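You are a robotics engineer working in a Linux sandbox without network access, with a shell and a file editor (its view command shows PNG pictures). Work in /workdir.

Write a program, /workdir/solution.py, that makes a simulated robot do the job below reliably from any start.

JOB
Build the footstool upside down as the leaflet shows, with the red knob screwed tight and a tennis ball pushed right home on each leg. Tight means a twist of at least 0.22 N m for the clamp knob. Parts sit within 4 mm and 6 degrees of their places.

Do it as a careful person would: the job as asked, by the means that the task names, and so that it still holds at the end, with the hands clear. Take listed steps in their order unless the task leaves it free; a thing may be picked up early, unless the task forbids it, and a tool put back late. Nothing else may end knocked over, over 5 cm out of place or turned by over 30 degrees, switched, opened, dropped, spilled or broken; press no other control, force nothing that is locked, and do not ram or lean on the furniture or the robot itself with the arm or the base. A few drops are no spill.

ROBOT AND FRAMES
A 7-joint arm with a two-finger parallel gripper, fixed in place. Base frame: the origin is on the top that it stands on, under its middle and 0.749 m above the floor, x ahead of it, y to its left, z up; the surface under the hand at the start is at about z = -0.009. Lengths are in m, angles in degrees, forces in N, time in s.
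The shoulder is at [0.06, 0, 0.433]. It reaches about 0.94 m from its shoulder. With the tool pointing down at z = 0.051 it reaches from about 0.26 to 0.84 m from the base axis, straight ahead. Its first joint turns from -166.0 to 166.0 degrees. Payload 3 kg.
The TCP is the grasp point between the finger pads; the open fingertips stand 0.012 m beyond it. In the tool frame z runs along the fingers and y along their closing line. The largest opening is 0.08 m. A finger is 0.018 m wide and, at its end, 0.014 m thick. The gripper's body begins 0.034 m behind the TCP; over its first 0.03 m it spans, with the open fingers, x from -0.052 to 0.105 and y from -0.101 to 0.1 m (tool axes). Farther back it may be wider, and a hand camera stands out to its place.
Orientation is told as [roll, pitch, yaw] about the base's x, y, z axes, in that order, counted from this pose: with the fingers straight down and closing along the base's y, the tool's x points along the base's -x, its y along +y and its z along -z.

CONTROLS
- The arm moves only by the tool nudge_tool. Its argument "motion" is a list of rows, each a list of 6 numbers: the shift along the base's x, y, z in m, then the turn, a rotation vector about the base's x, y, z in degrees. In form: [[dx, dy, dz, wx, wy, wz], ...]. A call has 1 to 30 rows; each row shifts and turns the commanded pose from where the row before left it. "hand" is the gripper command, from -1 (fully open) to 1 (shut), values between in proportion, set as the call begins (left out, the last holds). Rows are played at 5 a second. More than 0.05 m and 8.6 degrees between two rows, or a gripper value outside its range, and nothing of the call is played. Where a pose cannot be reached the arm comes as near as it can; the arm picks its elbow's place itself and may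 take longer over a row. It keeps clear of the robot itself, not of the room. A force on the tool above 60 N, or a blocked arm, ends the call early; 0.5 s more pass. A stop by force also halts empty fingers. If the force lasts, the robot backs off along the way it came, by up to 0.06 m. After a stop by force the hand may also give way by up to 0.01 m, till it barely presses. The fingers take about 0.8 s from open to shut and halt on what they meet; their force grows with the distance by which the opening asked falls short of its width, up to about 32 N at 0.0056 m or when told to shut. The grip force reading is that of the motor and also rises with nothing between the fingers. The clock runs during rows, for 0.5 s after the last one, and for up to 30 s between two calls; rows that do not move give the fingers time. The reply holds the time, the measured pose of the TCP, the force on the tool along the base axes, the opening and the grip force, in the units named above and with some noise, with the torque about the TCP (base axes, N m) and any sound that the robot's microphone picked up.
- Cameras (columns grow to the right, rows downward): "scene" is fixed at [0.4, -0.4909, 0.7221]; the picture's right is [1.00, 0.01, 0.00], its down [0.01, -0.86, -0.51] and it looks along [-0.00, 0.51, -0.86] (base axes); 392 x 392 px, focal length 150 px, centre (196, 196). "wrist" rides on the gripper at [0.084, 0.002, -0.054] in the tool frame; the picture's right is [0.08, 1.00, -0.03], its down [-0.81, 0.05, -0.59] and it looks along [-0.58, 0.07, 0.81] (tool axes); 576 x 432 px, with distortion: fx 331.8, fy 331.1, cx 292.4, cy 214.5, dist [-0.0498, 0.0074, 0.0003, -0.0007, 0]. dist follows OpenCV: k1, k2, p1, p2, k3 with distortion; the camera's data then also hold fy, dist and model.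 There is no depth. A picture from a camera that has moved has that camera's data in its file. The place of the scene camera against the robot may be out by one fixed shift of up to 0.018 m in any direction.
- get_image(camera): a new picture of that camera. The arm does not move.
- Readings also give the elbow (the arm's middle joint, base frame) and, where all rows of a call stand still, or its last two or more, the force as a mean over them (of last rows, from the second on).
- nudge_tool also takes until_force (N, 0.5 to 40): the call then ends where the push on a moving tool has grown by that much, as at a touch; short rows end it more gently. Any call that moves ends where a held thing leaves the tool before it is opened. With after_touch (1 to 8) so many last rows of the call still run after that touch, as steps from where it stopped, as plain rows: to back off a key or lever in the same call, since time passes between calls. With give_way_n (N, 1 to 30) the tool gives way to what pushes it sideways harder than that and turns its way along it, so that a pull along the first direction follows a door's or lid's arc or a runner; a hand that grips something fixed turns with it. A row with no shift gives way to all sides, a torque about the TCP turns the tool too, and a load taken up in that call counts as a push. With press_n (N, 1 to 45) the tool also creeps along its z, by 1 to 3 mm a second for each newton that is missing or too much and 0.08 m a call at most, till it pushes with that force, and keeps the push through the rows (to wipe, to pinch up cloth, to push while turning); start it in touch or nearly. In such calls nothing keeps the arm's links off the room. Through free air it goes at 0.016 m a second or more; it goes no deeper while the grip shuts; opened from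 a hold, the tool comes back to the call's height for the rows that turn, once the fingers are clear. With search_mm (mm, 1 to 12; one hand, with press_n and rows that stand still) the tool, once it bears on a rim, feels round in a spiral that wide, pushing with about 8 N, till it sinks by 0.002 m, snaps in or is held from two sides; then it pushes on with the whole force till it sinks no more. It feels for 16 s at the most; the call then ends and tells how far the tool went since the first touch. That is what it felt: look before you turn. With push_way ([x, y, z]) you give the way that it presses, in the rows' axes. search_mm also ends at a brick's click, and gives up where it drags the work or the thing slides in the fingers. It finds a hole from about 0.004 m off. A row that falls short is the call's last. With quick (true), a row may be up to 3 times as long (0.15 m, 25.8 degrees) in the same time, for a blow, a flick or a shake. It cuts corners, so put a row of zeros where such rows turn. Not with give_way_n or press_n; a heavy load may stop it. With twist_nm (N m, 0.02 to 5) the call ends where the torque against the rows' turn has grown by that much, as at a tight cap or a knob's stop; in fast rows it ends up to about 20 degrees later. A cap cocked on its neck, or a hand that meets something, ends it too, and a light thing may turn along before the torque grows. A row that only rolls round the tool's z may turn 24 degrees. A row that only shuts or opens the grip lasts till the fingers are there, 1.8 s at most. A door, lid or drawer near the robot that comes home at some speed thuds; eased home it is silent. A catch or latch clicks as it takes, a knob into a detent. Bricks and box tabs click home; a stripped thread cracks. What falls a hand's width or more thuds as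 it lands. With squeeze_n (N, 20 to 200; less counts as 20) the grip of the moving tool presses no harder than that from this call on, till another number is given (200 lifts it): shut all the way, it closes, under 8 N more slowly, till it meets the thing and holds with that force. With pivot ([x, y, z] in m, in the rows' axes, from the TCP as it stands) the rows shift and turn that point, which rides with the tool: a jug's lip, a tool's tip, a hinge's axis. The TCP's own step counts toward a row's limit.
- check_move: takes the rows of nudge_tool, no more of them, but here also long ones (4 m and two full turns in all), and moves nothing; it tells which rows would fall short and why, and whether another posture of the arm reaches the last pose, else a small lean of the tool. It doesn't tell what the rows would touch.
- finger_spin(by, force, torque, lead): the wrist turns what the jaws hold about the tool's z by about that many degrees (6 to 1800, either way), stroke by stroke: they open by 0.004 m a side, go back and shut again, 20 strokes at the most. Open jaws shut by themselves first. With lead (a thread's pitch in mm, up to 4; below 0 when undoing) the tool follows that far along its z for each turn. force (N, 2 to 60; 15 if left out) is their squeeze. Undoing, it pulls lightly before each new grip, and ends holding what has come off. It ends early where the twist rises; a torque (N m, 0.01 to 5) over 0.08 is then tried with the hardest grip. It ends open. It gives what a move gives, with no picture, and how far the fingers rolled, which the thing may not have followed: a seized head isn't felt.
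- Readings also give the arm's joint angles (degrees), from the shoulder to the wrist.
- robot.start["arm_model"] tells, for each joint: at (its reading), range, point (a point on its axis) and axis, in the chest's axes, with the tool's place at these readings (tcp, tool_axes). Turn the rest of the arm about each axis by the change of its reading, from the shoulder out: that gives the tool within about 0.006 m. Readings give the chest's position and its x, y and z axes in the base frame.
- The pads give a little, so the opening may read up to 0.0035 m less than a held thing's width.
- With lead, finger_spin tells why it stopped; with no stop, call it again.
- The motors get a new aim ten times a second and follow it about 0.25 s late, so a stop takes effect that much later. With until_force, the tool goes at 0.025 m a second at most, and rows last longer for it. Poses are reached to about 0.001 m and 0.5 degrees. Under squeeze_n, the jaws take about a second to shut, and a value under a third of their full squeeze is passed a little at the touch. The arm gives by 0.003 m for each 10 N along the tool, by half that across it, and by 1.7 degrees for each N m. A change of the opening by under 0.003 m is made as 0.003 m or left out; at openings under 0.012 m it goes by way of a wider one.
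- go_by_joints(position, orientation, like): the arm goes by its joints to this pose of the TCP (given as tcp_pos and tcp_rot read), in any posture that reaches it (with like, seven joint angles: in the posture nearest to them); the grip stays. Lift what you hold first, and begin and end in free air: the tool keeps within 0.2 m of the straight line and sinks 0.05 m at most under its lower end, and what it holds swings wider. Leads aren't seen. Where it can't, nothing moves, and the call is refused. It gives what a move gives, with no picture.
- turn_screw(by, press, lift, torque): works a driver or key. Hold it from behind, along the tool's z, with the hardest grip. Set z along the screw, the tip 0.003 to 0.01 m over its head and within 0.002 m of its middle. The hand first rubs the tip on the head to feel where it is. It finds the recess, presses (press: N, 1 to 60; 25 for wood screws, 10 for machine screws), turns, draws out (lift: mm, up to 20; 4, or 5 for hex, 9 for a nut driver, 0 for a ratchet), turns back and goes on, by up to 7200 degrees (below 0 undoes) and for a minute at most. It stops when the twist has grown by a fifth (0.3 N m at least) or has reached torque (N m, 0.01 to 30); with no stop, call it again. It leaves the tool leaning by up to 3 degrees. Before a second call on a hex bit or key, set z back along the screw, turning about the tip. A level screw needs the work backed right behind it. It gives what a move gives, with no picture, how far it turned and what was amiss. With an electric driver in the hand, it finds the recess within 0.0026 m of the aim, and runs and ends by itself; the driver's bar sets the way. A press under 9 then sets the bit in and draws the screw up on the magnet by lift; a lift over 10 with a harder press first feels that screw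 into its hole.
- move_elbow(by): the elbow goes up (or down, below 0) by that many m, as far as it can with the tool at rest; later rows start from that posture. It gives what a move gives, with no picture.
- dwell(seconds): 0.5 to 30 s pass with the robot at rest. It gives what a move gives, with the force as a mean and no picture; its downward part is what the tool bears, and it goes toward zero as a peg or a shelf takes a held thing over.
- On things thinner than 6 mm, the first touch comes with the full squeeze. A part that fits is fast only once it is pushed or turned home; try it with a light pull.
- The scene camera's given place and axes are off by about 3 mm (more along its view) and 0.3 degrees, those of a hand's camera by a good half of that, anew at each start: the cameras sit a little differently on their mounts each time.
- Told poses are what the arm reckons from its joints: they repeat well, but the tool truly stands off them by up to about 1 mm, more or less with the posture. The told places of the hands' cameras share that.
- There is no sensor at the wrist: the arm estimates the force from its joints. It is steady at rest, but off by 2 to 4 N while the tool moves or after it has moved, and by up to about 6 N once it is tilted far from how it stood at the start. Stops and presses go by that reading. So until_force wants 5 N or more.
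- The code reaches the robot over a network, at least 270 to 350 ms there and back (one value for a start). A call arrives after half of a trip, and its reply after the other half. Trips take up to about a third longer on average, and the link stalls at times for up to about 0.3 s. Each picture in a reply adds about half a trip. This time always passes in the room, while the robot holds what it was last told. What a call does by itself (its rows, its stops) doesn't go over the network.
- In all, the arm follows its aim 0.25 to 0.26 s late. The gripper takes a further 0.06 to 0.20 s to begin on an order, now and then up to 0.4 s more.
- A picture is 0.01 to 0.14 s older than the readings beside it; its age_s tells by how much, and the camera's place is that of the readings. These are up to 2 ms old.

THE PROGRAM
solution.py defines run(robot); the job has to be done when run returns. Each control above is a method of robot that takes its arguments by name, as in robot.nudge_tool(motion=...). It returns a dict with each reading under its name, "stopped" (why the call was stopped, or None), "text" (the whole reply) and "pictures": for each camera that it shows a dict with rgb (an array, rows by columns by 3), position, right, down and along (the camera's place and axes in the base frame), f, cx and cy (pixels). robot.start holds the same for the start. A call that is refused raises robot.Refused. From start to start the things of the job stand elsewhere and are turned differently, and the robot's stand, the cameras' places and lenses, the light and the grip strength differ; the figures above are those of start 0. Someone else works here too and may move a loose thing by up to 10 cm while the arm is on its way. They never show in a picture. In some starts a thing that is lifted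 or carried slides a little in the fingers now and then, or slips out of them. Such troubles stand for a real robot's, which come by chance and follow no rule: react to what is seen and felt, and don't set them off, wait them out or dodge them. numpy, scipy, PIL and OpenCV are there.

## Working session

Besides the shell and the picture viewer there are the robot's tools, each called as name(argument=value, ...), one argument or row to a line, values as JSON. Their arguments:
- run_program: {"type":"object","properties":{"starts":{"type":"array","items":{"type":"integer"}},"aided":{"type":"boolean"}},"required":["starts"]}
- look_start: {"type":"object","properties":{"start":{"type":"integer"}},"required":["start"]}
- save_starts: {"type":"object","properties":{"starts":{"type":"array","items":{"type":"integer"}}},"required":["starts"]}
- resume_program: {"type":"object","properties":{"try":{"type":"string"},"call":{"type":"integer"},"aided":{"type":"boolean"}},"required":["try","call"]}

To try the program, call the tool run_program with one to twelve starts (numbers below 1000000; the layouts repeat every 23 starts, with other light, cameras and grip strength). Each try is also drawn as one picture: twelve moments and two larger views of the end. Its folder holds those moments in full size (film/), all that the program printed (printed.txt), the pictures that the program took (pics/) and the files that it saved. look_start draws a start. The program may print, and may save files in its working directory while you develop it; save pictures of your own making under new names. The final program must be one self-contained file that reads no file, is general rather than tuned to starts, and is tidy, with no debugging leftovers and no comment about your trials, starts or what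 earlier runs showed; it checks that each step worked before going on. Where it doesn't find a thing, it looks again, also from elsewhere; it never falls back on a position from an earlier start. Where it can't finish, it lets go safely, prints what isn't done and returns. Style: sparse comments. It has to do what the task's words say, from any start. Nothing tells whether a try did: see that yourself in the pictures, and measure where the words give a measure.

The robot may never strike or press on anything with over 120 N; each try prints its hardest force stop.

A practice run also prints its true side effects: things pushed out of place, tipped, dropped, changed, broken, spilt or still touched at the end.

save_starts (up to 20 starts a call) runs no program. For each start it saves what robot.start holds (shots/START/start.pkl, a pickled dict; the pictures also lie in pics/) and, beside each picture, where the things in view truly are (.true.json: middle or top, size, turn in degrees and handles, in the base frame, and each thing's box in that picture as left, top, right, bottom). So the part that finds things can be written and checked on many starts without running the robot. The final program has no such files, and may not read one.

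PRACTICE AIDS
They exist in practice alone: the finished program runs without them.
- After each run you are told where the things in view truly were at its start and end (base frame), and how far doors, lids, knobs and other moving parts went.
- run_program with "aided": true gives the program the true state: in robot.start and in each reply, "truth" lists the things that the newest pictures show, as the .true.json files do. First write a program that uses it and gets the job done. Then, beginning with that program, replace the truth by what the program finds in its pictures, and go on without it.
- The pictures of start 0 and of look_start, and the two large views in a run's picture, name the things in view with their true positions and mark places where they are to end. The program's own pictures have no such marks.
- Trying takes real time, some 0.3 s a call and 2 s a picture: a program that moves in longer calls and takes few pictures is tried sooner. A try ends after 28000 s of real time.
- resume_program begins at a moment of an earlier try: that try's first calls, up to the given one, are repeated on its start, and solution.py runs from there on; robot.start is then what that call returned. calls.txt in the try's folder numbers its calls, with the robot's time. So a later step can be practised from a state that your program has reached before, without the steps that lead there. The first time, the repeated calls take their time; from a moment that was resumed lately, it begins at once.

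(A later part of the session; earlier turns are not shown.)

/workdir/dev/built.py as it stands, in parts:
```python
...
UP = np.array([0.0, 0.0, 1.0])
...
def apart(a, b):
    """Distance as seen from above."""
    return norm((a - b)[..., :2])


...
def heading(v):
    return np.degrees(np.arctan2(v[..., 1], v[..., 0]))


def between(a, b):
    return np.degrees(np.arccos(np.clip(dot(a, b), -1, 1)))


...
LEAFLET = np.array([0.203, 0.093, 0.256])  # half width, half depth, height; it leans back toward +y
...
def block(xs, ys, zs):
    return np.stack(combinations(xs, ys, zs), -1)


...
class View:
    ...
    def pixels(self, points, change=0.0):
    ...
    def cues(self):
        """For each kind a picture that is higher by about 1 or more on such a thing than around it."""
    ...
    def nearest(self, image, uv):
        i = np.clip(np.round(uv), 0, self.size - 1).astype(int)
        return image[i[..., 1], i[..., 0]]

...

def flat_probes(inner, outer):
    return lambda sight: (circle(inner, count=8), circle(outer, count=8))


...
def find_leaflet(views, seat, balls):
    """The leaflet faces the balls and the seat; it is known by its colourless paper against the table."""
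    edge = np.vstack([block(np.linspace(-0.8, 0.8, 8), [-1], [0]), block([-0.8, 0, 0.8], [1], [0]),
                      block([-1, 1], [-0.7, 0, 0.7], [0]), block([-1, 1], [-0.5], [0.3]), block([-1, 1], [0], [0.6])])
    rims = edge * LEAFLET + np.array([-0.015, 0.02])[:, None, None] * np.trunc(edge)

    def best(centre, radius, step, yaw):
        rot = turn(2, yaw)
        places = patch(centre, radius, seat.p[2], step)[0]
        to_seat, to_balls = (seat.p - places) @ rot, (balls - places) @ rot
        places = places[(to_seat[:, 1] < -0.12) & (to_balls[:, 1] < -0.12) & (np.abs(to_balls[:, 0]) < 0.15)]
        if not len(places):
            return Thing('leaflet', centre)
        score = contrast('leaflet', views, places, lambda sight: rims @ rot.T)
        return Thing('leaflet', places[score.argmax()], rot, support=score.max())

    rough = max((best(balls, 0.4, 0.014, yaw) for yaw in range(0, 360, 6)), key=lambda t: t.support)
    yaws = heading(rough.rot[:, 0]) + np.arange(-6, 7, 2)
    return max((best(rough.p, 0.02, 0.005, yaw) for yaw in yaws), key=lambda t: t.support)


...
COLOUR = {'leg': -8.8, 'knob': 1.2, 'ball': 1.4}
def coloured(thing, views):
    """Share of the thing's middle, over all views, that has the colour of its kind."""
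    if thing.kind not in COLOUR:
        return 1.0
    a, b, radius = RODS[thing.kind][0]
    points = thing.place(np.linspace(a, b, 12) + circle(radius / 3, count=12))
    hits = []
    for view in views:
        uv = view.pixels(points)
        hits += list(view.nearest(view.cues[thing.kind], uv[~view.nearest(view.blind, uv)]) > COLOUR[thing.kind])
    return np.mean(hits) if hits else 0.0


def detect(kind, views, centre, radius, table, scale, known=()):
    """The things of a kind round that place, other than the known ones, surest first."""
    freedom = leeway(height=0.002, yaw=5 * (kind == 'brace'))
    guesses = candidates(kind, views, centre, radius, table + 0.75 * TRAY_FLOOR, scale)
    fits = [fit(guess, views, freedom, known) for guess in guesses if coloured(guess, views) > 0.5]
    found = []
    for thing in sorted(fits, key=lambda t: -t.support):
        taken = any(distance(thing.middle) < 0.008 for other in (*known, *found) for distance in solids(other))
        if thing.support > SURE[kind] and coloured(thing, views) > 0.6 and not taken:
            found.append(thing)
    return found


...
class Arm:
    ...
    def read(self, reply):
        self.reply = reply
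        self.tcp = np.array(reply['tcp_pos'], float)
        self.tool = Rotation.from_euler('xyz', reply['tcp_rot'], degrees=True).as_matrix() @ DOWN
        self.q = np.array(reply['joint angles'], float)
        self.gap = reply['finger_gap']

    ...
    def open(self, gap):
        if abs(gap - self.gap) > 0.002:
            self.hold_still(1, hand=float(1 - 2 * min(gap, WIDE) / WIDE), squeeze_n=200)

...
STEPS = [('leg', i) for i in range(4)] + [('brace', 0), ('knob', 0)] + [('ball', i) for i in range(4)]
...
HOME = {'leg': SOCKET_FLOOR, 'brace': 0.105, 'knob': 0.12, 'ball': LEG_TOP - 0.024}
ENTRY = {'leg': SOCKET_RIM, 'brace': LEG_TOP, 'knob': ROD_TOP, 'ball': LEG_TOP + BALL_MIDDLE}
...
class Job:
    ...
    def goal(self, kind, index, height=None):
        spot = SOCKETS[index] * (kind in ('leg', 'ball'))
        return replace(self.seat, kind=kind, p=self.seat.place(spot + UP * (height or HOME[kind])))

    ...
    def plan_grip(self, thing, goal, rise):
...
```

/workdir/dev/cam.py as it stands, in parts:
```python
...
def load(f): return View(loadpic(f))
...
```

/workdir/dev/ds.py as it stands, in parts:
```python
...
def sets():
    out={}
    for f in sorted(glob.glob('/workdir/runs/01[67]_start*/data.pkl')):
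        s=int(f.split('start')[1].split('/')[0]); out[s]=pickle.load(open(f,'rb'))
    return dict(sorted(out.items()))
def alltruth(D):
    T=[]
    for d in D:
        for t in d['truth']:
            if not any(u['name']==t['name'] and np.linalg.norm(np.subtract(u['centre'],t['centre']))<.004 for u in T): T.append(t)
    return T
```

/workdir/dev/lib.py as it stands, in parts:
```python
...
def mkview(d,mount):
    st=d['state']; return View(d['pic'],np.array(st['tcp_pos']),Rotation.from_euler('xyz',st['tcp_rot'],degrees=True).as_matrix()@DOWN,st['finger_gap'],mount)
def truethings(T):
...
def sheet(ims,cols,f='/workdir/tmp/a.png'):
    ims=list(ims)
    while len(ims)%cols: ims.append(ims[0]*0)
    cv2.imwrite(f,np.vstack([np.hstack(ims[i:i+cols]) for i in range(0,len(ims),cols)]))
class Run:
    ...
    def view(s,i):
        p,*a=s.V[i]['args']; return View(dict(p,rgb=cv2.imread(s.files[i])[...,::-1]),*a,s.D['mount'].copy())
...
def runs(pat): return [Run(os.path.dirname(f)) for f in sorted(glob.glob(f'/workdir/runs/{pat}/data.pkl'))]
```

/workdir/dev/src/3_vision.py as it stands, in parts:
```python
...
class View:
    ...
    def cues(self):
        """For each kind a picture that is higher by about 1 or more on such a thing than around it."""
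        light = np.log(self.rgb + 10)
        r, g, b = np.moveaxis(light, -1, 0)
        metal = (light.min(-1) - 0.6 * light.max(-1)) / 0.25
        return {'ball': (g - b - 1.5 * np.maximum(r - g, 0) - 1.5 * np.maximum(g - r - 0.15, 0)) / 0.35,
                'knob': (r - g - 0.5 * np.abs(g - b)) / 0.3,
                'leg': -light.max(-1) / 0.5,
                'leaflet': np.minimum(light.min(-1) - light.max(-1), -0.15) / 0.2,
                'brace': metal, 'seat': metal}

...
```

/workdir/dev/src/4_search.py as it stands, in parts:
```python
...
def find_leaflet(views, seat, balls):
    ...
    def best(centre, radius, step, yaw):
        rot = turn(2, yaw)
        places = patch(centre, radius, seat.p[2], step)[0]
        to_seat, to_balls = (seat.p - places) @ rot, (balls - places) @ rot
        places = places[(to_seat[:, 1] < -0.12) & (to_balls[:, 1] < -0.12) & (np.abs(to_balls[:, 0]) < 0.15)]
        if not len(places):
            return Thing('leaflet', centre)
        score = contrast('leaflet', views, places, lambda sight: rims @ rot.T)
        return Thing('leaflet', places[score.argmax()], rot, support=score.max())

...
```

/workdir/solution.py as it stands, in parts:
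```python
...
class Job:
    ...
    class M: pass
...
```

View /workdir/runs/019_start21/film.png

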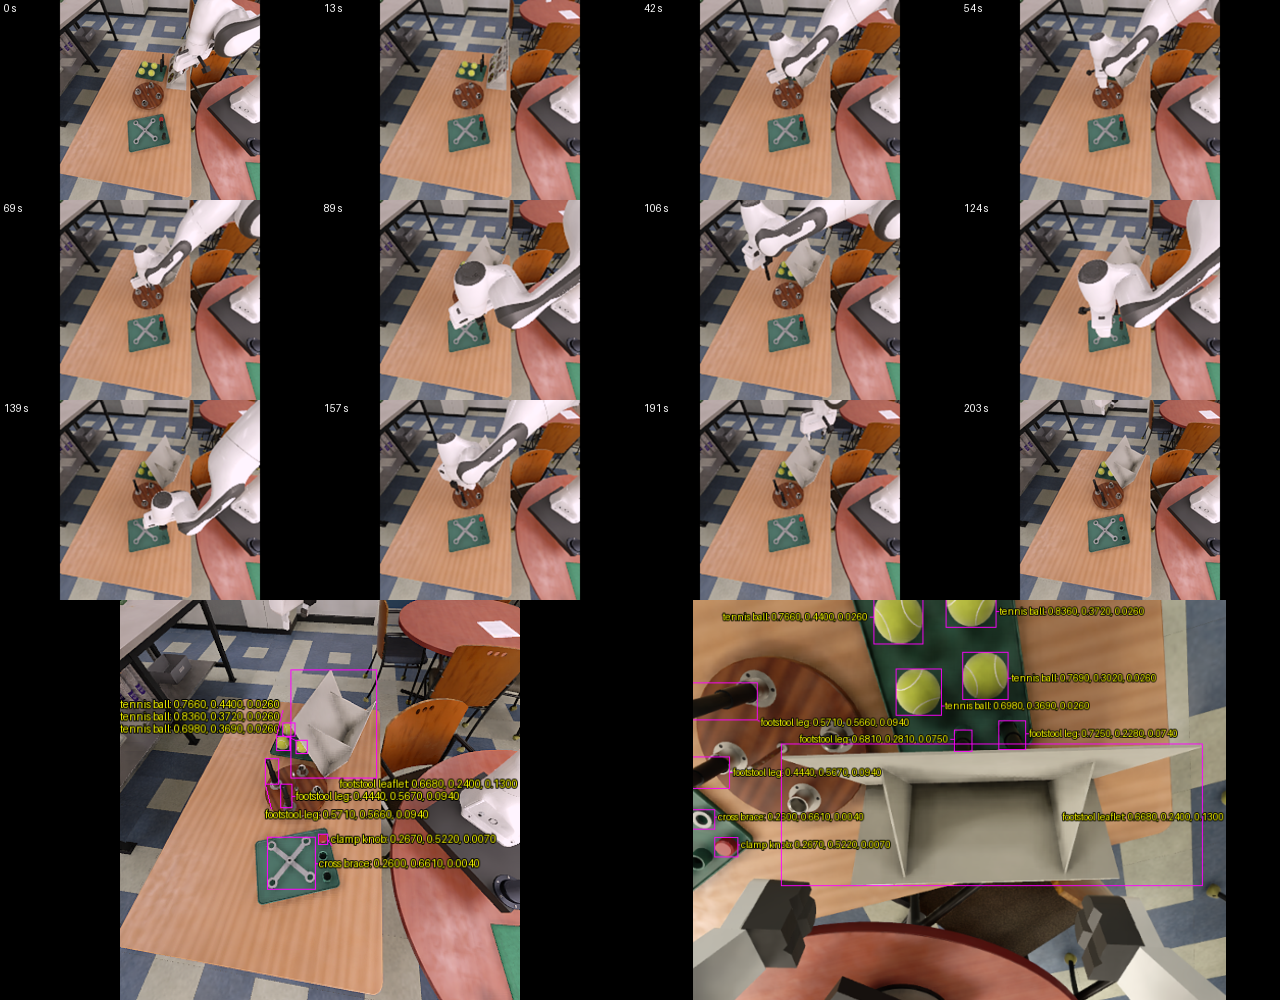

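```bash
cd /workdir/dev && cat ds.py | head -40; grep -A12 -m1 "STEP leg 1" ../runs/019_start0/log.txt | cut -c1-200; grep -A10 -m1 "STEP leg 0" ../runs/019_start8/log.txt | cut -c1-200;  grep -B7 -A3 "did not go in" ../runs/019_start18/log.txt | cut -c1-220
```

```text
import pickle,glob,numpy as np
def sets():
    out={}
    for f in sorted(glob.glob('/workdir/runs/01[67]_start*/data.pkl')):
        s=int(f.split('start')[1].split('/')[0]); out[s]=pickle.load(open(f,'rb'))
    return dict(sorted(out.items()))
def alltruth(D):
    T=[]
    for d in D:
        for t in d['truth']:
            if not any(u['name']==t['name'] and np.linalg.norm(np.subtract(u['centre'],t['centre']))<.004 for u in T): T.append(t)
    return T
STEP leg 1 cpu 26
  #63 nudge motio=1x[0. 0. 0. 0. 0. 0.] hand=-1.0 squee=200 -> t131 [370.3 -29.8 235.5] [ 0.2 -0.2 67.3] F [0.9 0.4 0.7] Tz 0.17 gap 79.8  
  #64 go_by [ -83    4    0  139    0   37 -143] -> t134 [ 120.5 -483.1  276.6] [ 0.2 -0.2 60.2] F [0.6 0.8 0.3] Tz 0.17 gap 79.8  
  #65 view 24
  #66 go_by [-89  -9   0 155   0  34 -59] -> t138 [  67.1 -402.2  276.4] [  0.2   0.  -30.2] F [0.5 0.3 0.7] Tz 0.17 gap 79.8  
  #67 view 25
 FOUND leg [ 134.5 -415.8   -5.7] s0.73 err [ 0.5  0.2 -0.3] tool [-0.4  0.4  0.3] tilt 0.0/0 yaw 0.0/-45.0
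 FOUND knob [ 234.4 -366.9   -8.1] s1.00 err [-0.6  0.1  0.7] tool [ 0.6 -0.3 -0.7] tilt 0.0/0 yaw 0.0/16.0
PRINT leg: the leg cannot be gripped where it is
  #68 nudge motio=3x[ 0.  0. 50.  0.  0.  0.] -> t140 [  67.3 -402.1  326.5] [  0.2   0.  -30.1] F [1.1 0.2 0. ] Tz 0.08 gap 79.8  
STEP leg 1 cpu 28
  #69 go_by [  5  16   0 123   0  41 -70] -> t145 [626.1  48.8 275.5] [-0.1 -0.1 75. ] F [1.1 1.6 0. ] Tz 0.18 gap 79.8  
  #70 view 26
STEP leg 0 cpu 21
  #39 go_by [-90  34   0  88   0  57 -75] -> t87 [  56.4 -702.3  302.9] [  0.2  -0.1 -15.2] F [ 2.3  1.1 -0.3] Tz -0.12 gap 80.1  {'stops so far': '1, the hardest at 60 N'}
  #40 view 16
  #41 go_by [-85  30   0  95   0  55  65] -> t92 [ 120.1 -676.7  302.9] [   0.     0.1 -150. ] F [ 0.9  2.6 -1.4] Tz -0.05 gap 80.1  {'stops so far': '1, the hardest at 60 N'}
  #42 view 17
 FOUND leg [  93.3 -701.5    1.3] s0.75 err [ 0.3 -0.5 -0.1] tool [-0.   0.6  0.1] tilt 0.0/0 yaw 0.0/38.0
 FOUND leg [ 101.  -633.1    0.8] s0.71 err [-0.  -0.1 -0.5] tool [-0.1  0.1  0.5] tilt 0.0/0 yaw 0.0/107.0
 FOUND ball [ 178.2 -691.3   30.3] s0.84 err [-0.8 -0.3 -0.4] tool [-0.8 -0.1  0.4] tilt 0.0/0 yaw 0.0/-127.0
PRINT leg: the leg cannot be gripped where it is
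  #43 nudge motio=3x[ 0.  0. 50.  0.  0.  0.] -> t95 [ 120.  -676.9  353.3] [   0.     0.  -149.9] F [ 1.6  1.8 -0.2] Tz -0.12 gap 80.1  {'stops so far': '1, the hardest at 60 N'}
STEP leg 0 cpu 23
 SEAT seat [500.4  48.3  -8.1] s1.00 err [0.4 1.3 0.1] tool [-1.2 -0.5 -0.1] tilt 0.0/0 yaw 81.8/172.0
  #55 nudge motio=1x[  0.    0.2 -19.9   0.    0.   -0. ] -> t115 [446.1 119.8 188.9] [-0.2  0.  96.8] F [-1.2  1.5  0. ] Tz -0.03 gap 18.6  
  #56 view 22
 HELD leg [446.1 120.4  53.6] s0.76 err [0.1 1.1 0. ] tool [-1.1 -0.2 -0. ] tilt 0.2/0 yaw 21.8/55.0 rel [ -0.6   0.4 135.3]
 SEAT seat [500.3  48.4  -8.1] s1.00 err [0.3 1.4 0.1] tool [-1.4 -0.4 -0.1] tilt 0.0/0 yaw 81.8/172.0
  #57 nudge motio=15x[  0.    0.  -42.3   0.    0.    0. ] until=8 -> t118 [446.6 120.  177.1] [-0.1  0.  96.8] F [-2.7  1.   0.7] Tz -0.2 gap 18.6 stopped in row 7: the force on the tool changed by as much as was aske 
  #58 nudge motio=8x[0. 0. 0. 0. 0. 0.] press=12 -> t120 [446.3 120.3 173.2] [-0.1  0.  96.8] F [-0.9  0.9 -0.2] Tz -0.14 gap 18.6  
PRINT leg: the leg did not go in
  #59 nudge motio=3x[ 0.  0. 50.  0.  0.  0.] -> t122 [445.9 120.  223.3] [-0.2  0.  96.8] F [ 0.2  1.2 -3.9] Tz -0.11 gap 18.6  
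STEP leg 0 cpu 25
  #60 go_by [ 17  -4   0 156  -1  21 -79] -> t123 [469.1 127.4 260.1] [-7.  -0.9 96.8] F [-1.1 -0.5 -0.3] Tz -0.07 gap 18.6  
--
 SEAT seat [500.7  47.8  -8.1] s1.00 err [0.7 0.8 0.1] tool [ 0.1 -1.  -0.1] tilt 0.0/0 yaw 81.9/172.0
  #107 nudge motio=1x[  0.2   0.3 -19.9   0.   -0.    0. ] -> t204 [554.8 -24.5 189.5] [ -0.4 -10.1 141.9] F [-1.  -0.7 -0.7] Tz -0.16 gap 18.7  
  #108 view 40
 HELD leg [554.8 -24.1  53.9] s0.78 err [-0.1  0.6  0.3] tool [-0.5 -0.4 -0.2] tilt 0.3/0 yaw 51.9/27.0 rel [ 23.5   0.6 133.5]
 SEAT seat [500.9  47.8  -8.1] s1.00 err [0.9 0.8 0.1] tool [ 0.2 -1.1 -0.1] tilt 0.0/0 yaw 81.9/172.0
  #109 nudge motio=15x[  0.    0.  -42.6   0.    0.    0. ] until=8 -> t207 [554.9 -24.4 177.8] [ -0.3 -10.1 141.8] F [-1.4 -0.2  1.2] Tz -0.03 gap 18.7 stopped in row 7: the force on the tool changed by as much as was a
  #110 nudge motio=8x[0. 0. 0. 0. 0. 0.] press=12 -> t209 [554.5 -24.4 171.2] [ -0.2 -10.2 141.8] F [-2.6 -0.1  1.2] Tz -0.09 gap 18.7  
PRINT leg: the leg did not go in
  #111 nudge motio=3x[ 0.  0. 50.  0.  0.  0.] -> t211 [554.2 -24.2 221.3] [ -0.3 -10.1 141.8] F [-0.3 -0.1 -0.6] Tz -0.1 gap 18.7  
STEP leg 2 cpu 31
  #112 go_by [  -4    9    0  132    9   40 -153] -> t212 [578.3 -26.  271.7] [ -4.3  -4.1 142.3] F [-0.8  0.4 -0.7] Tz -0.1 gap 18.7  
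--
 SEAT seat [500.7  47.7  -8.1] s1.00 err [0.7 0.7 0.1] tool [ 0.1 -1.  -0.1] tilt 0.0/0 yaw 81.9/172.0
  #115 nudge motio=1x[ -0.2  -0.1 -19.9   0.   -0.   -0.1] -> t215 [554.4 -24.2 189.9] [ -0.2  -9.7 141.7] F [-1.6  0.3 -0.4] Tz -0.17 gap 18.7  
  #116 view 42
 HELD leg [554.8 -24.7  54.3] s0.78 err [-0.3  0.5  0.7] tool [-0.6 -0.2 -0.6] tilt 0.2/0 yaw 51.7/27.0 rel [ 23.5   0.6 133.5]
 SEAT seat [500.7  47.8  -8.1] s1.00 err [0.7 0.8 0.1] tool [ 0.  -1.  -0.1] tilt 0.0/0 yaw 81.9/172.0
  #117 nudge motio=15x[  0.   0. -43.   0.   0.   0.] until=8 -> t218 [555.  -24.  177.5] [  0.   -9.9 141.7] F [-0.4  0.5  1.3] Tz -0.05 gap 18.7 stopped in row 7: the force on the tool changed by as much as was aske 
  #118 nudge motio=8x[0. 0. 0. 0. 0. 0.] press=12 -> t220 [554.6 -24.1 160.6] [  0.  -10.  141.7] F [-0.3  1.9  2. ] Tz -0.14 gap 18.7  
PRINT leg: the leg did not go in
  #119 nudge motio=3x[ 0.  0. 50.  0.  0.  0.] -> t222 [553.8 -24.4 210.4] [  0.  -10.  141.7] F [-1.3  1.   0.2] Tz -0.06 gap 18.7  
END [('leg', 0), ('leg', 1)]
```

```bash
cd /workdir/dev && cat > t7.py <<'E'
from lib import *
import sys,types,time,os
if not os.path.exists('truths.pkl'): pickle.dump({s:alltruth(D) for s,D in sets().items()},open('truths.pkl','wb'))
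TR=pickle.load(open('truths.pkl','rb'))
def mkjob(s):
    th=truethings(TR[s]); j=Job.__new__(Job); j.arm=types.SimpleNamespace(q=np.array([0,0,0,130,0,40,0.]),gap=.08)
    j.seat=[t for t in th if t.kind=='seat'][0]; j.leaflet=[t for t in th if t.kind=='leaflet'][0]; j.leaflet.scale=1
    j.loose=[t for t in th if t.kind in HOME]; j.done=[]; j.held=None
    return j
if __name__=='__main__':
  for s in map(int,sys.argv[1:]) if sys.argv[1:] else TR:
    try: j=mkjob(s)
    except IndexError: print(s,'incomplete'); continue
    out=[]
    for kind,i in STEPS:
        t=next((t for t in j.loose if t.kind==kind),None); g=j.goal(kind,i)
        if t is None: out.append(kind+':none'); j.done.append((kind,i)); continue
        try:
            q,tool=j.plan_grip(t,g,(ENTRY[kind]-HOME[kind])+.008); out.append(f'{kind[:2]}:{between(tool[:,2],-UP):.0f}')
        except Setback: out.append(kind+':FAIL')
        j.loose.remove(t); j.done.append((kind,i))
    print(s,*out)
E
time python3 t7.py
```

```text
0 leg:FAIL le:0 le:0 leg:FAIL br:10 kn:0 ba:10 ba:0 ba:0 ball:FAIL
2 leg:FAIL le:0 leg:FAIL leg:FAIL br:10 kn:10 ba:10 ba:0 ball:FAIL ball:FAIL
3 le:0 le:0 le:0 le:0 br:10 kn:0 ba:0 ba:0 ba:0 ba:0
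5 le:0 le:0 le:0 leg:FAIL br:0 kn:0 ba:0 ba:0 ba:0 ball:FAIL
6 le:0 le:20 le:0 le:10 br:0 kn:20 ba:0 ba:0 ba:10 ba:0
8 leg:FAIL le:50 le:0 le:50 br:0 kn:20 ba:10 ba:0 ba:0 ba:0
9 leg:FAIL le:0 leg:FAIL leg:FAIL br:20 kn:0 ball:FAIL ba:0 ball:FAIL ball:FAIL
12 le:0 le:0 le:0 le:0 br:0 kn:0 ba:0 ba:0 ba:10 ba:0
14 leg:FAIL le:0 leg:FAIL leg:FAIL br:20 kn:0 ba:10 ba:0 ball:FAIL ball:FAIL
16 le:0 le:0 le:0 le:0 br:10 kn:0 ba:0 ba:0 ba:30 ba:20
17 le:0 le:0 le:0 le:0 br:0 kn:0 ba:0 ba:0 ba:20 ba:10
19 le:20 le:0 le:0 le:0 br:10 kn:0 ba:10 ba:0 ba:0 ba:0
21 le:0 le:0 le:0 le:0 br:0 kn:0 ba:0 ba:0 ball:FAIL ba:40
real	0m32.359s
user	0m31.279s
sys	0m1.136s
```

```bash
cd /workdir/dev && grep -m10 FOUND ../runs/019_start18/log.txt | cut -c1-100; grep -B14 -A1 "missed the knob" ../runs/019_start12/log.txt | cut -c1-200; grep -B12 -A1 "seat was not" ../runs/019_start12/log.txt | cut -c1-250
```

```text
 FOUND leg [ 347.6 -240.3   -3.3] s0.81 err [-0.4  1.7  1.2] tool [-0.7  0.6 -1.9] tilt 0.0/0 yaw 0.
 FOUND leg [ 288.7 -275.5   -3.1] s0.77 err [-0.3  1.5  1.4] tool [-0.4  0.4 -2. ] tilt 0.0/0 yaw 0.
 FOUND leg [818.3 247.8  -3.1] s0.74 err [-1.7 -1.2  1.3] tool [ 1.9  1.6 -0.3] tilt 0.0/0 yaw 0.0/-
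 FOUND leg [769.8 198.6  -2.9] s0.63 err [-2.2 -0.4  1.6] tool [ 1.4  2.1 -1. ] tilt 0.0/0 yaw 0.0/1
 FOUND ball [606.2 290.2  27.3] s1.00 err [-0.8 -0.8  2.6] tool [ 2.2  0.7 -1.6] tilt 0.0/0 yaw 0.0/
 FOUND ball [676.5 221.8  27.3] s1.00 err [-0.5 -0.2  2.6] tool [ 1.7  0.5 -2. ] tilt 0.0/0 yaw 0.0/
 FOUND ball [675.  360.7  27.2] s0.93 err [-1.  -0.3  2.5] tool [ 1.7  1.  -1.8] tilt 0.0/0 yaw 0.0/
 FOUND ball [745.3 292.3  26.9] s0.90 err [-0.7 -0.7  2.2] tool [ 1.9  0.7 -1.3] tilt 0.0/0 yaw 0.0/
 FOUND leg [ 348.4 -241.    -4.9] s0.80 err [ 0.4  1.  -0.5] tool [-1.  -0.3  0.5] tilt 0.0/0 yaw 0.
 FOUND leg [819.6 248.4  -5.3] s0.79 err [-0.4 -0.6 -0.9] tool [0.7 0.3 0.9] tilt 0.0/0 yaw 0.0/-25.
  #152 view 55
 SEAT seat [543.8 385.1  -2.8] s0.99 err [ 0.8 -1.9  0.5] tool [ 1.   1.8 -0.5] tilt 0.0/0 yaw 85.2/85.0
STEP knob 0 cpu 33
  #153 nudge motio=1x[0. 0. 0. 0. 0. 0.] hand=-1.0 squee=200 -> t277 [543.8 384.9 242.1] [  0.    0.  175.3] F [ 0.9  0.2 -0.2] Tz -0.1 gap 80.1  
  #154 go_by [  63   29    0  110    0   41 -117] -> t279 [345.3 560.9 227.7] [  0.1  -0.2 179.9] F [ 0.7  0.6 -0.7] Tz 0.0 gap 80.1  
  #155 view 56
  #156 go_by [ 64  17   0 129   0  33 -11] -> t283 [294.6 488.  228.3] [ 0.  -0.2 75.1] F [ 1.2  0.  -0.7] Tz 0.13 gap 80.1  
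  #157 view 57
 FOUND knob [292.1 544.6   1.2] s0.99 err [ 1.1 -1.4 -0.4] tool [ 1.  -1.4  0.4] tilt 0.0/0 yaw 0.0/-149.0
  #158 go_by [ 67  43   0 114   0  23  -8] -> t286 [292.1 545.   81.6] [ 0.   0.1 75.1] F [ 0.6 -0.2 -0.2] Tz 0.11 gap 80.1  
  #159 view 58
  #160 nudge motio=1x[0. 0. 0. 0. 0. 0.] hand=-0.25 squee=200 -> t289 [292.2 544.8  81.8] [ 0.   0.  75.1] F [ 0.5 -0.1 -0.2] Tz 0.12 gap 50.0  
  #161 nudge motio=12x[ -0.1   0.1 -59.5   0.    0.    0. ] until=8 -> t292 [292.2 544.9  21.7] [ 0.   0.  75.1] F [1.4 0.4 1.1] Tz 0.07 gap 50.0  
  #162 nudge motio=1x[0. 0. 0. 0. 0. 0.] hand=1.0 squee=200 -> t293 [292.2 544.9  21.6] [ 0.   0.  75.1] F [1.3 0.4 1.3] Tz 0.01 gap 0.0  
PRINT knob: the fingers missed the knob
  #163 nudge motio=1x[0. 0. 0. 0. 0. 0.] hand=-0.25 squee=200 -> t295 [292.2 544.9  21.5] [ 0.   0.  75.1] F [1.4 0.4 1.3] Tz 0.02 gap 49.7  
  #189 finge by=540 force=20 torqu=0.3 lead=0.1 -> t368 [543.1 385.3 148.2] [-1.  -0.1 -4.9] F [0.3 0.  0.1] Tz 0.01 gap 51.4  {'fingers rolled': 540.0, 'strokes': 4}
  #190 nudge motio=1x[ 0.7 -0.   1.2  1.   0.   0. ] -> t369 [543.9 385.9 150.4] [ 0.2 -0.2 -5. ] F [-0.3  0.3  0.4] Tz 0.07 gap 51.4  
  #191 finge by=540 force=20 torqu=0.3 lead=0.1 -> t411 [543.3 385.3 148.8] [-0.1 -0.2 -5. ] F [-0.4 -0.1 -0.3] Tz -0.08 gap 51.1  {'fingers rolled': 540.0, 'strokes': 5}
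  #192 finge by=540 force=20 torqu=0.3 lead=0.1 -> t464 [542.9 385.7 147.5] [-0.8 -0.6 42.5] F [ 0.2 -0.7 -0.5] Tz -0.08 gap 51.1  {'fingers rolled': 540.0, 'strokes': 7}
  #193 nudge motio=1x[ 0.9 -0.4  1.9  0.2  1.   0. ] -> t465 [543.5 385.2 149.9] [ 0.1 -0.3 42.5] F [-0.8  0.1  0.3] Tz -0.02 gap 51.1  
  #194 finge by=540 force=20 torqu=0.3 lead=0.1 -> t505 [541.2 386.  148.5] [ 0.7 -0.1 28.9] F [ 1.  -0.6  0. ] Tz -0.14 gap 51.1 the twist at the wrist rose to the torque asked for {'fingers rolled': 426.0, 'strokes': 5}
  #195 nudge motio=5x[ 0.   0.  93.7  0.   0.   0. ] -> t507 [541.3 386.1 241.7] [ 0.7 -0.1 28.9] F [-0.3 -0.2  0.8] Tz 0.04 gap 51.1  
  #196 view 66
  #197 go_by [ 50  -4   0 127   0  57  65] -> t510 [392.9 393.2 409.8] [  0.   -0.2 -15. ] F [ 0.8  0.4 -0.1] Tz -0.04 gap 51.1  
  #198 view 67
  #199 go_by [  31   37    0   67    0   75 -134] -> t516 [694.2 376.7 409.3] [  0.1  -0.1 165. ] F [0.7 0.7 0. ] Tz 0.07 gap 51.1  
  #200 view 68
PRINT knob: the seat was not where it had been
  #201 nudge motio=3x[ 0.  0. 50.  0.  0.  0.] -> t519 [693.7 377.  459.3] [  0.1  -0.1 165. ] F [-0.4  0.4 -1.4] Tz -0.07 gap 51.1  
```

```bash
cd /workdir/dev && python3 -c "
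from lib import *
r=Run('019_start18'); V=[r.view(i) for i in range(1,13)]
ims=[]
for v in V[4:8]:
    ims.append(cv2.resize(np.clip(v.rgb,0,255).astype('u1')[...,::-1],(288,216)))
for v in V[4:8]:
    ims.append(cv2.resize(np.repeat(np.clip(255+v.cues['leaflet']*70,0,255).astype('u1')[...,None],3,2),(288,216)))
sheet(ims,4)
"
```

```text
(no output)
```

View /workdir/tmp/a.png

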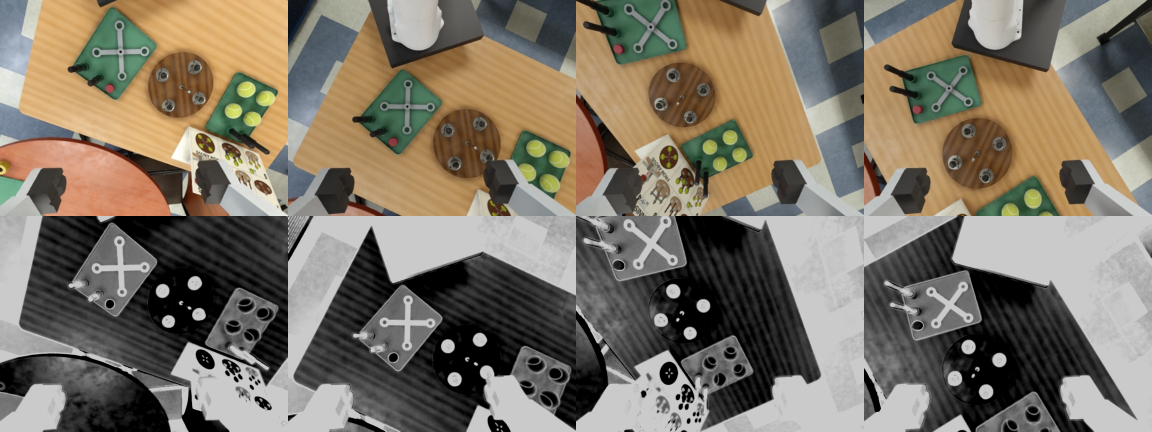

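```bash
cd /workdir/dev && python3 - <<'E'
import re
s=open('src/3_vision.py').read()
s=s.replace("""        return {'ball': (g - b""","""        detail = np.abs(b - cv2.GaussianBlur(b, (0, 0), 3))
        return {'ball': (g - b""")
s=s.replace("""                'brace': metal,""","""                'print': np.minimum(cv2.GaussianBlur(np.minimum(detail, 0.2), (0, 0), 8) / 0.08, 1),
                'brace': metal,""")
open('src/3_vision.py','w').write(s)
E
cat t5.py | head -30; python3 -c "
from lib import *
r=Run('019_start18'); V=[r.view(i) for i in (5,7)]; r=Run('019_start21'); V+=[r.view(i) for i in (3,5)]
ims=[]
for v in V:
    ims.append(cv2.resize(np.clip(v.rgb,0,255).astype('u1')[...,::-1],(288,216)))
for v in V:
    ims.append(cv2.resize(np.repeat(np.clip(v.cues['print']*255,0,255).astype('u1')[...,None],3,2),(288,216)))
sheet(ims,4)
"
```

```text
from lib import *
S=sets(); M=pickle.load(open('mounts.pkl','rb')); ims=[]; pl=[]
def poly(im,v,P,c):
    P=np.vstack([P,P[:1]]); Q=np.vstack([np.linspace(a,b,10) for a,b in zip(P,P[1:])]); cv2.polylines(im,[np.round(v.pixels(Q)).astype('i4')],False,c)
for s,D in S.items():
    V=[mkview(d,M[s][0]) for d in D if d['tag'] in('survey','steep')]; TT=alltruth(D); T=truethings(TT); lf=[t for t in T if t.kind=='leaflet'][0]
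    tr=[t for t in TT if t['name']=='tennis ball tray'][0]; se=[t for t in T if t.kind=='seat'][0]
    print(s,[t['size'] for t in TT if 'leaflet' in t['name']],(tr['centre']-lf.p)@lf.rot,round(tr['yaw']-heading(lf.rot[:,0])),(se.p-lf.p)@lf.rot,[((t.p-lf.p)@lf.rot)[:2] for t in T if t.kind in('brace',)])
    if s in(3,17,8,14):
        v=min(V,key=lambda v:norm(v.pixels(lf.p+UP*.1)-[288,200])); im=v.rgb[...,::-1].astype('u1').copy()
        poly(im,v,lf.place([[-.2025,-.093,0],[.2025,-.093,0],[.2025,.093,0],[-.2025,.093,0]]),(0,0,255))
        poly(im,v,lf.place([[-.2025,-.093,0],[.2025,-.093,0],[.2025,.03,.256],[-.2025,.03,.256]]),(255,0,0)); im[v.blind]//=2; ims.append(cv2.resize(im,(480,360)))
        v=min(V,key=lambda v:norm(v.pixels(np.array([0.05,.1,.1]))-[288,200])); im=v.rgb[...,::-1].astype('u1').copy()
        poly(im,v,np.array([[-.2,-.135,.1],[.15,-.135,.1],[.15,.215,.1],[-.2,.215,.1]]),(0,0,255)); pl.append(cv2.resize(im,(480,360)))
lon,lat=np.meshgrid(np.arange(0,360,.375),np.arange(90,-90,-.5)); U=turn(2,lon)@turn(1,-lat)@np.array([1.,0,0]); B=[]
for ss in ((0,2,3),(5,6,9,19)):
  acc=0;w=0
  for s in ss:
    D=S[s]; T=[replace(t,scale=M[s][1]) for t in truethings(alltruth(D)) if t.kind=='ball']
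    for d in D:
        if d['tag']!='ball': continue
        v=mkview(d,M[s][0])
        for t in T:
            t=fit(t,[v],leeway(.02,.005))
            if t.support<.9: continue
            P=t.place(U*BALL_RADIUS); uv=v.pixels(P); ok=(dot(U@t.rot.T,unit(v.eye-P))>.3)&~v.nearest(v.blind,uv)
            acc=acc+v.nearest(v.rgb,uv)*ok[...,None]; w=w+ok[...,None]
  B.append((acc/np.maximum(w,1))[...,::-1].astype('u1'))
cv2.imwrite('../tmp/a.png',np.vstack([np.hstack(ims),np.hstack(pl),np.hstack(B)]))
```

View /workdir/tmp/a.png

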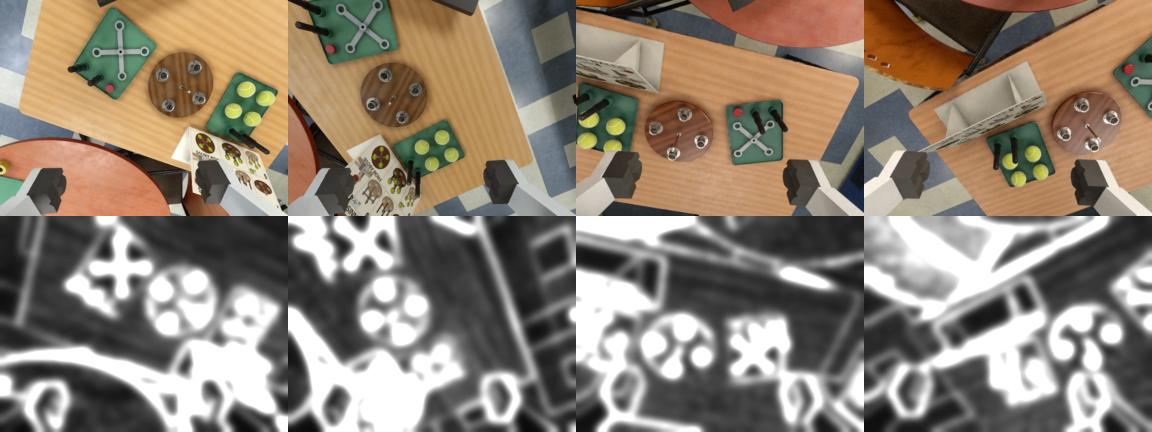

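```bash
cd /workdir/dev && python3 - <<'E'
s=open('src/4_search.py').read()
s=s.replace('''def flat_probes(''','''def average(cue, views, points):
    """Mean of cue(view) over the last axis of points and over the views that show them."""
    total = count = 0
    for view in views:
        uv = view.pixels(points)
        shown = ~view.nearest(view.blind, uv)
        total, count = total + np.sum(view.nearest(cue(view), uv) * shown, -1), count + np.sum(shown, -1)
    return total / np.maximum(count, 1)


def flat_probes(''')
s=s.replace('''* np.trunc(edge)
''','''* np.trunc(edge)
    face = np.vstack([block(np.linspace(-0.7, 0.7, 5), [1.6 * z - 1], [z]) for z in (0.25, 0.5, 0.75)]) * LEAFLET
''')
s=s.replace('''lambda sight: rims @ rot.T)
''','''lambda sight: rims @ rot.T)
        score *= np.minimum(average(lambda view: view.cues['print'], views, places[:, None] + face @ rot.T), 0.7) ** 2
''')
a=s.index("    hits = []\n"); b=s.index("def detect")
s=s[:a]+"    return average(lambda view: view.cues[thing.kind] > COLOUR[thing.kind], views, points)\n\n\n"+s[b:]
open('src/4_search.py','w').write(s)
E
cat > t8.py <<'E'
from lib import *
import built
def test(name,V,seat,balls,lf):
    rec=[]; old=built.max if hasattr(built,'max') else max
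    def mx(*a,**k):
        if len(a)==1 and 'key' in k: a=(list(a[0]),); rec.append(a[0])
        return max(*a,**k)
    built.max=mx; f=find_leaflet(V,seat,balls); del built.max
    other=max(t.support for t in rec[0] if apart(t.p,lf.p)>.1)
    print(name,((f.p-lf.p)@lf.rot*1e3)[:2].round(),round(heading(f.rot[:,0]@lf.rot)),f'{f.support:.2f} other {other:.2f}',((seat.p-lf.p)@lf.rot)[:2],((balls-lf.p)@lf.rot)[:2])
S=sets(); M=pickle.load(open('mounts.pkl','rb'))
for s,D in S.items():
    V=[mkview(d,M[s][0]) for d in D if d['tag'] in('survey','steep')]; T=truethings(alltruth(D)); g=lambda k:[t for t in T if t.kind==k]
    test(s,V,g('seat')[0],np.median([t.p for t in g('ball')],0),g('leaflet')[0])
for r in runs('019*'):
    T=truethings(alltruth(r.V[:13])); g=lambda k:[t for t in T if t.kind==k]
    if g('leaflet'): test(r.name,[r.view(i) for i in range(1,13)],r.seat,np.median([t.p for t in g('ball')],0),g('leaflet')[0])
E
time python3 t8.py
```

```text
0 [  5. -12.] 0 0.33 other 0.13 [ 0.31 -0.23] [ 0.01 -0.28]
2 [ 1. -3.] 1 0.27 other 0.14 [ 0.31 -0.24] [ 0.   -0.27]
3 [-3.  5.] -3 0.32 other 0.15 [ 0.3  -0.24] [ 0.02 -0.28]
5 [11. -8.] -1 0.26 other 0.16 [ 0.29 -0.22] [ 0.02 -0.28]
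6 [-0. -8.] 0 0.31 other 0.19 [ 0.26 -0.24] [-0.01 -0.28]
8 [-12.   0.] -1 0.22 other 0.18 [ 0.3  -0.22] [ 0.01 -0.29]
9 [ 2. -7.] -3 0.29 other 0.15 [ 0.3  -0.24] [-0.01 -0.25]
12 [10.  9.] 0 0.37 other 0.21 [ 0.29 -0.22] [ 0.02 -0.29]
14 [ -1. -11.] 0 0.26 other 0.15 [ 0.3  -0.24] [ 0.02 -0.28]
16 [12.  5.] 1 0.37 other 0.17 [ 0.3  -0.22] [ 0.   -0.27]
17 [9. 5.] 2 0.38 other 0.17 [ 0.31 -0.23] [ 0.01 -0.28]
19 [9. 0.] -3 0.27 other 0.16 [ 0.3  -0.24] [ 0.01 -0.28]
21 [-0.  7.] 1 0.35 other 0.16 [ 0.29 -0.23] [ 0.   -0.29]
019_start0 [  5. -12.] 0 0.35 other 0.11 [ 0.31 -0.23] [ 0.01 -0.28]
019_start1 [ 6. -8.] 1 0.31 other 0.14 [ 0.29 -0.24] [ 0.02 -0.29]
019_start12 [-4.  7.] -2 0.36 other 0.21 [ 0.29 -0.22] [ 0.02 -0.29]
019_start18 [ 583. -305.] -102 0.19 other 0.16 [ 0.31 -0.23] [ 0.01 -0.28]
019_start21 [-0.  7.] 1 0.37 other 0.14 [ 0.29 -0.23] [ 0.   -0.29]
019_start5 [11. -8.] -1 0.25 other 0.16 [ 0.3  -0.22] [ 0.02 -0.28]
019_start8 [ 10. -11.] -1 0.24 other 0.20 [ 0.3  -0.22] [ 0.01 -0.29]
real	0m27.003s
user	0m26.714s
sys	0m0.436s
```

```bash
cd /workdir/dev && python3 - <<'E'
s=open('src/3_vision.py').read()
s=s.replace("""np.minimum(light.min(-1) - light.max(-1), -0.15) / 0.2,""","""np.minimum(light.min(-1) - np.maximum(light.max(-1), np.median(r) - 0.4), -0.15) / 0.2,""")
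open('src/3_vision.py','w').write(s)
s=open('src/4_search.py').read()
s=s.replace("(to_seat[:, 1] < -0.12) & (to_balls[:, 1] < -0.12) & (np.abs(to_balls[:, 0]) < 0.15)","(np.abs(to_seat[:, 1] + 0.25) < 0.13) & (apart(to_balls, [0, -0.27, 0]) < 0.13)")
open('src/4_search.py','w').write(s)
E
python3 t8.py | cut -c1-60
```

```text
0 [  5. -12.] 0 0.35 other 0.11 [ 0.31 -0.23] [ 0.01 -0.28]
2 [2. 4.] -3 0.28 other 0.13 [ 0.31 -0.24] [ 0.   -0.27]
3 [11.  8.] 3 0.34 other 0.11 [ 0.3  -0.24] [ 0.02 -0.28]
5 [-3. -6.] -1 0.29 other 0.16 [ 0.29 -0.22] [ 0.02 -0.28]
6 [ 5. -8.] 2 0.33 other 0.19 [ 0.26 -0.24] [-0.01 -0.28]
8 [ 9. -6.] -1 0.26 other 0.20 [ 0.3  -0.22] [ 0.01 -0.29]
9 [  4. -10.] 1 0.31 other 0.17 [ 0.3  -0.24] [-0.01 -0.25]
12 [ 8. -2.] -2 0.37 other 0.14 [ 0.29 -0.22] [ 0.02 -0.29]
14 [ -1. -11.] 0 0.31 other 0.15 [ 0.3  -0.24] [ 0.02 -0.28]
16 [8. 1.] 1 0.37 other 0.16 [ 0.3  -0.22] [ 0.   -0.27]
17 [9. 5.] 2 0.38 other 0.10 [ 0.31 -0.23] [ 0.01 -0.28]
19 [10.  1.] -1 0.30 other 0.15 [ 0.3  -0.24] [ 0.01 -0.28]
21 [-0.  7.] 1 0.32 other 0.12 [ 0.29 -0.23] [ 0.   -0.29]
019_start0 [  5. -12.] 0 0.35 other 0.11 [ 0.31 -0.23] [ 0.0
019_start1 [ 11. -12.] 3 0.32 other 0.12 [ 0.29 -0.24] [ 0.0
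019_start12 [7. 5.] -2 0.34 other 0.14 [ 0.29 -0.22] [ 0.02 
019_start18 [120.  -6.] 2 0.19 other 0.19 [ 0.31 -0.23] [ 0.
019_start21 [-0.  7.] 1 0.36 other 0.13 [ 0.29 -0.23] [ 0.  
019_start5 [-8. -6.] -1 0.27 other 0.16 [ 0.3  -0.22] [ 0.02
019_start8 [ 10. -11.] -1 0.29 other 0.15 [ 0.3  -0.22] [ 0.
```

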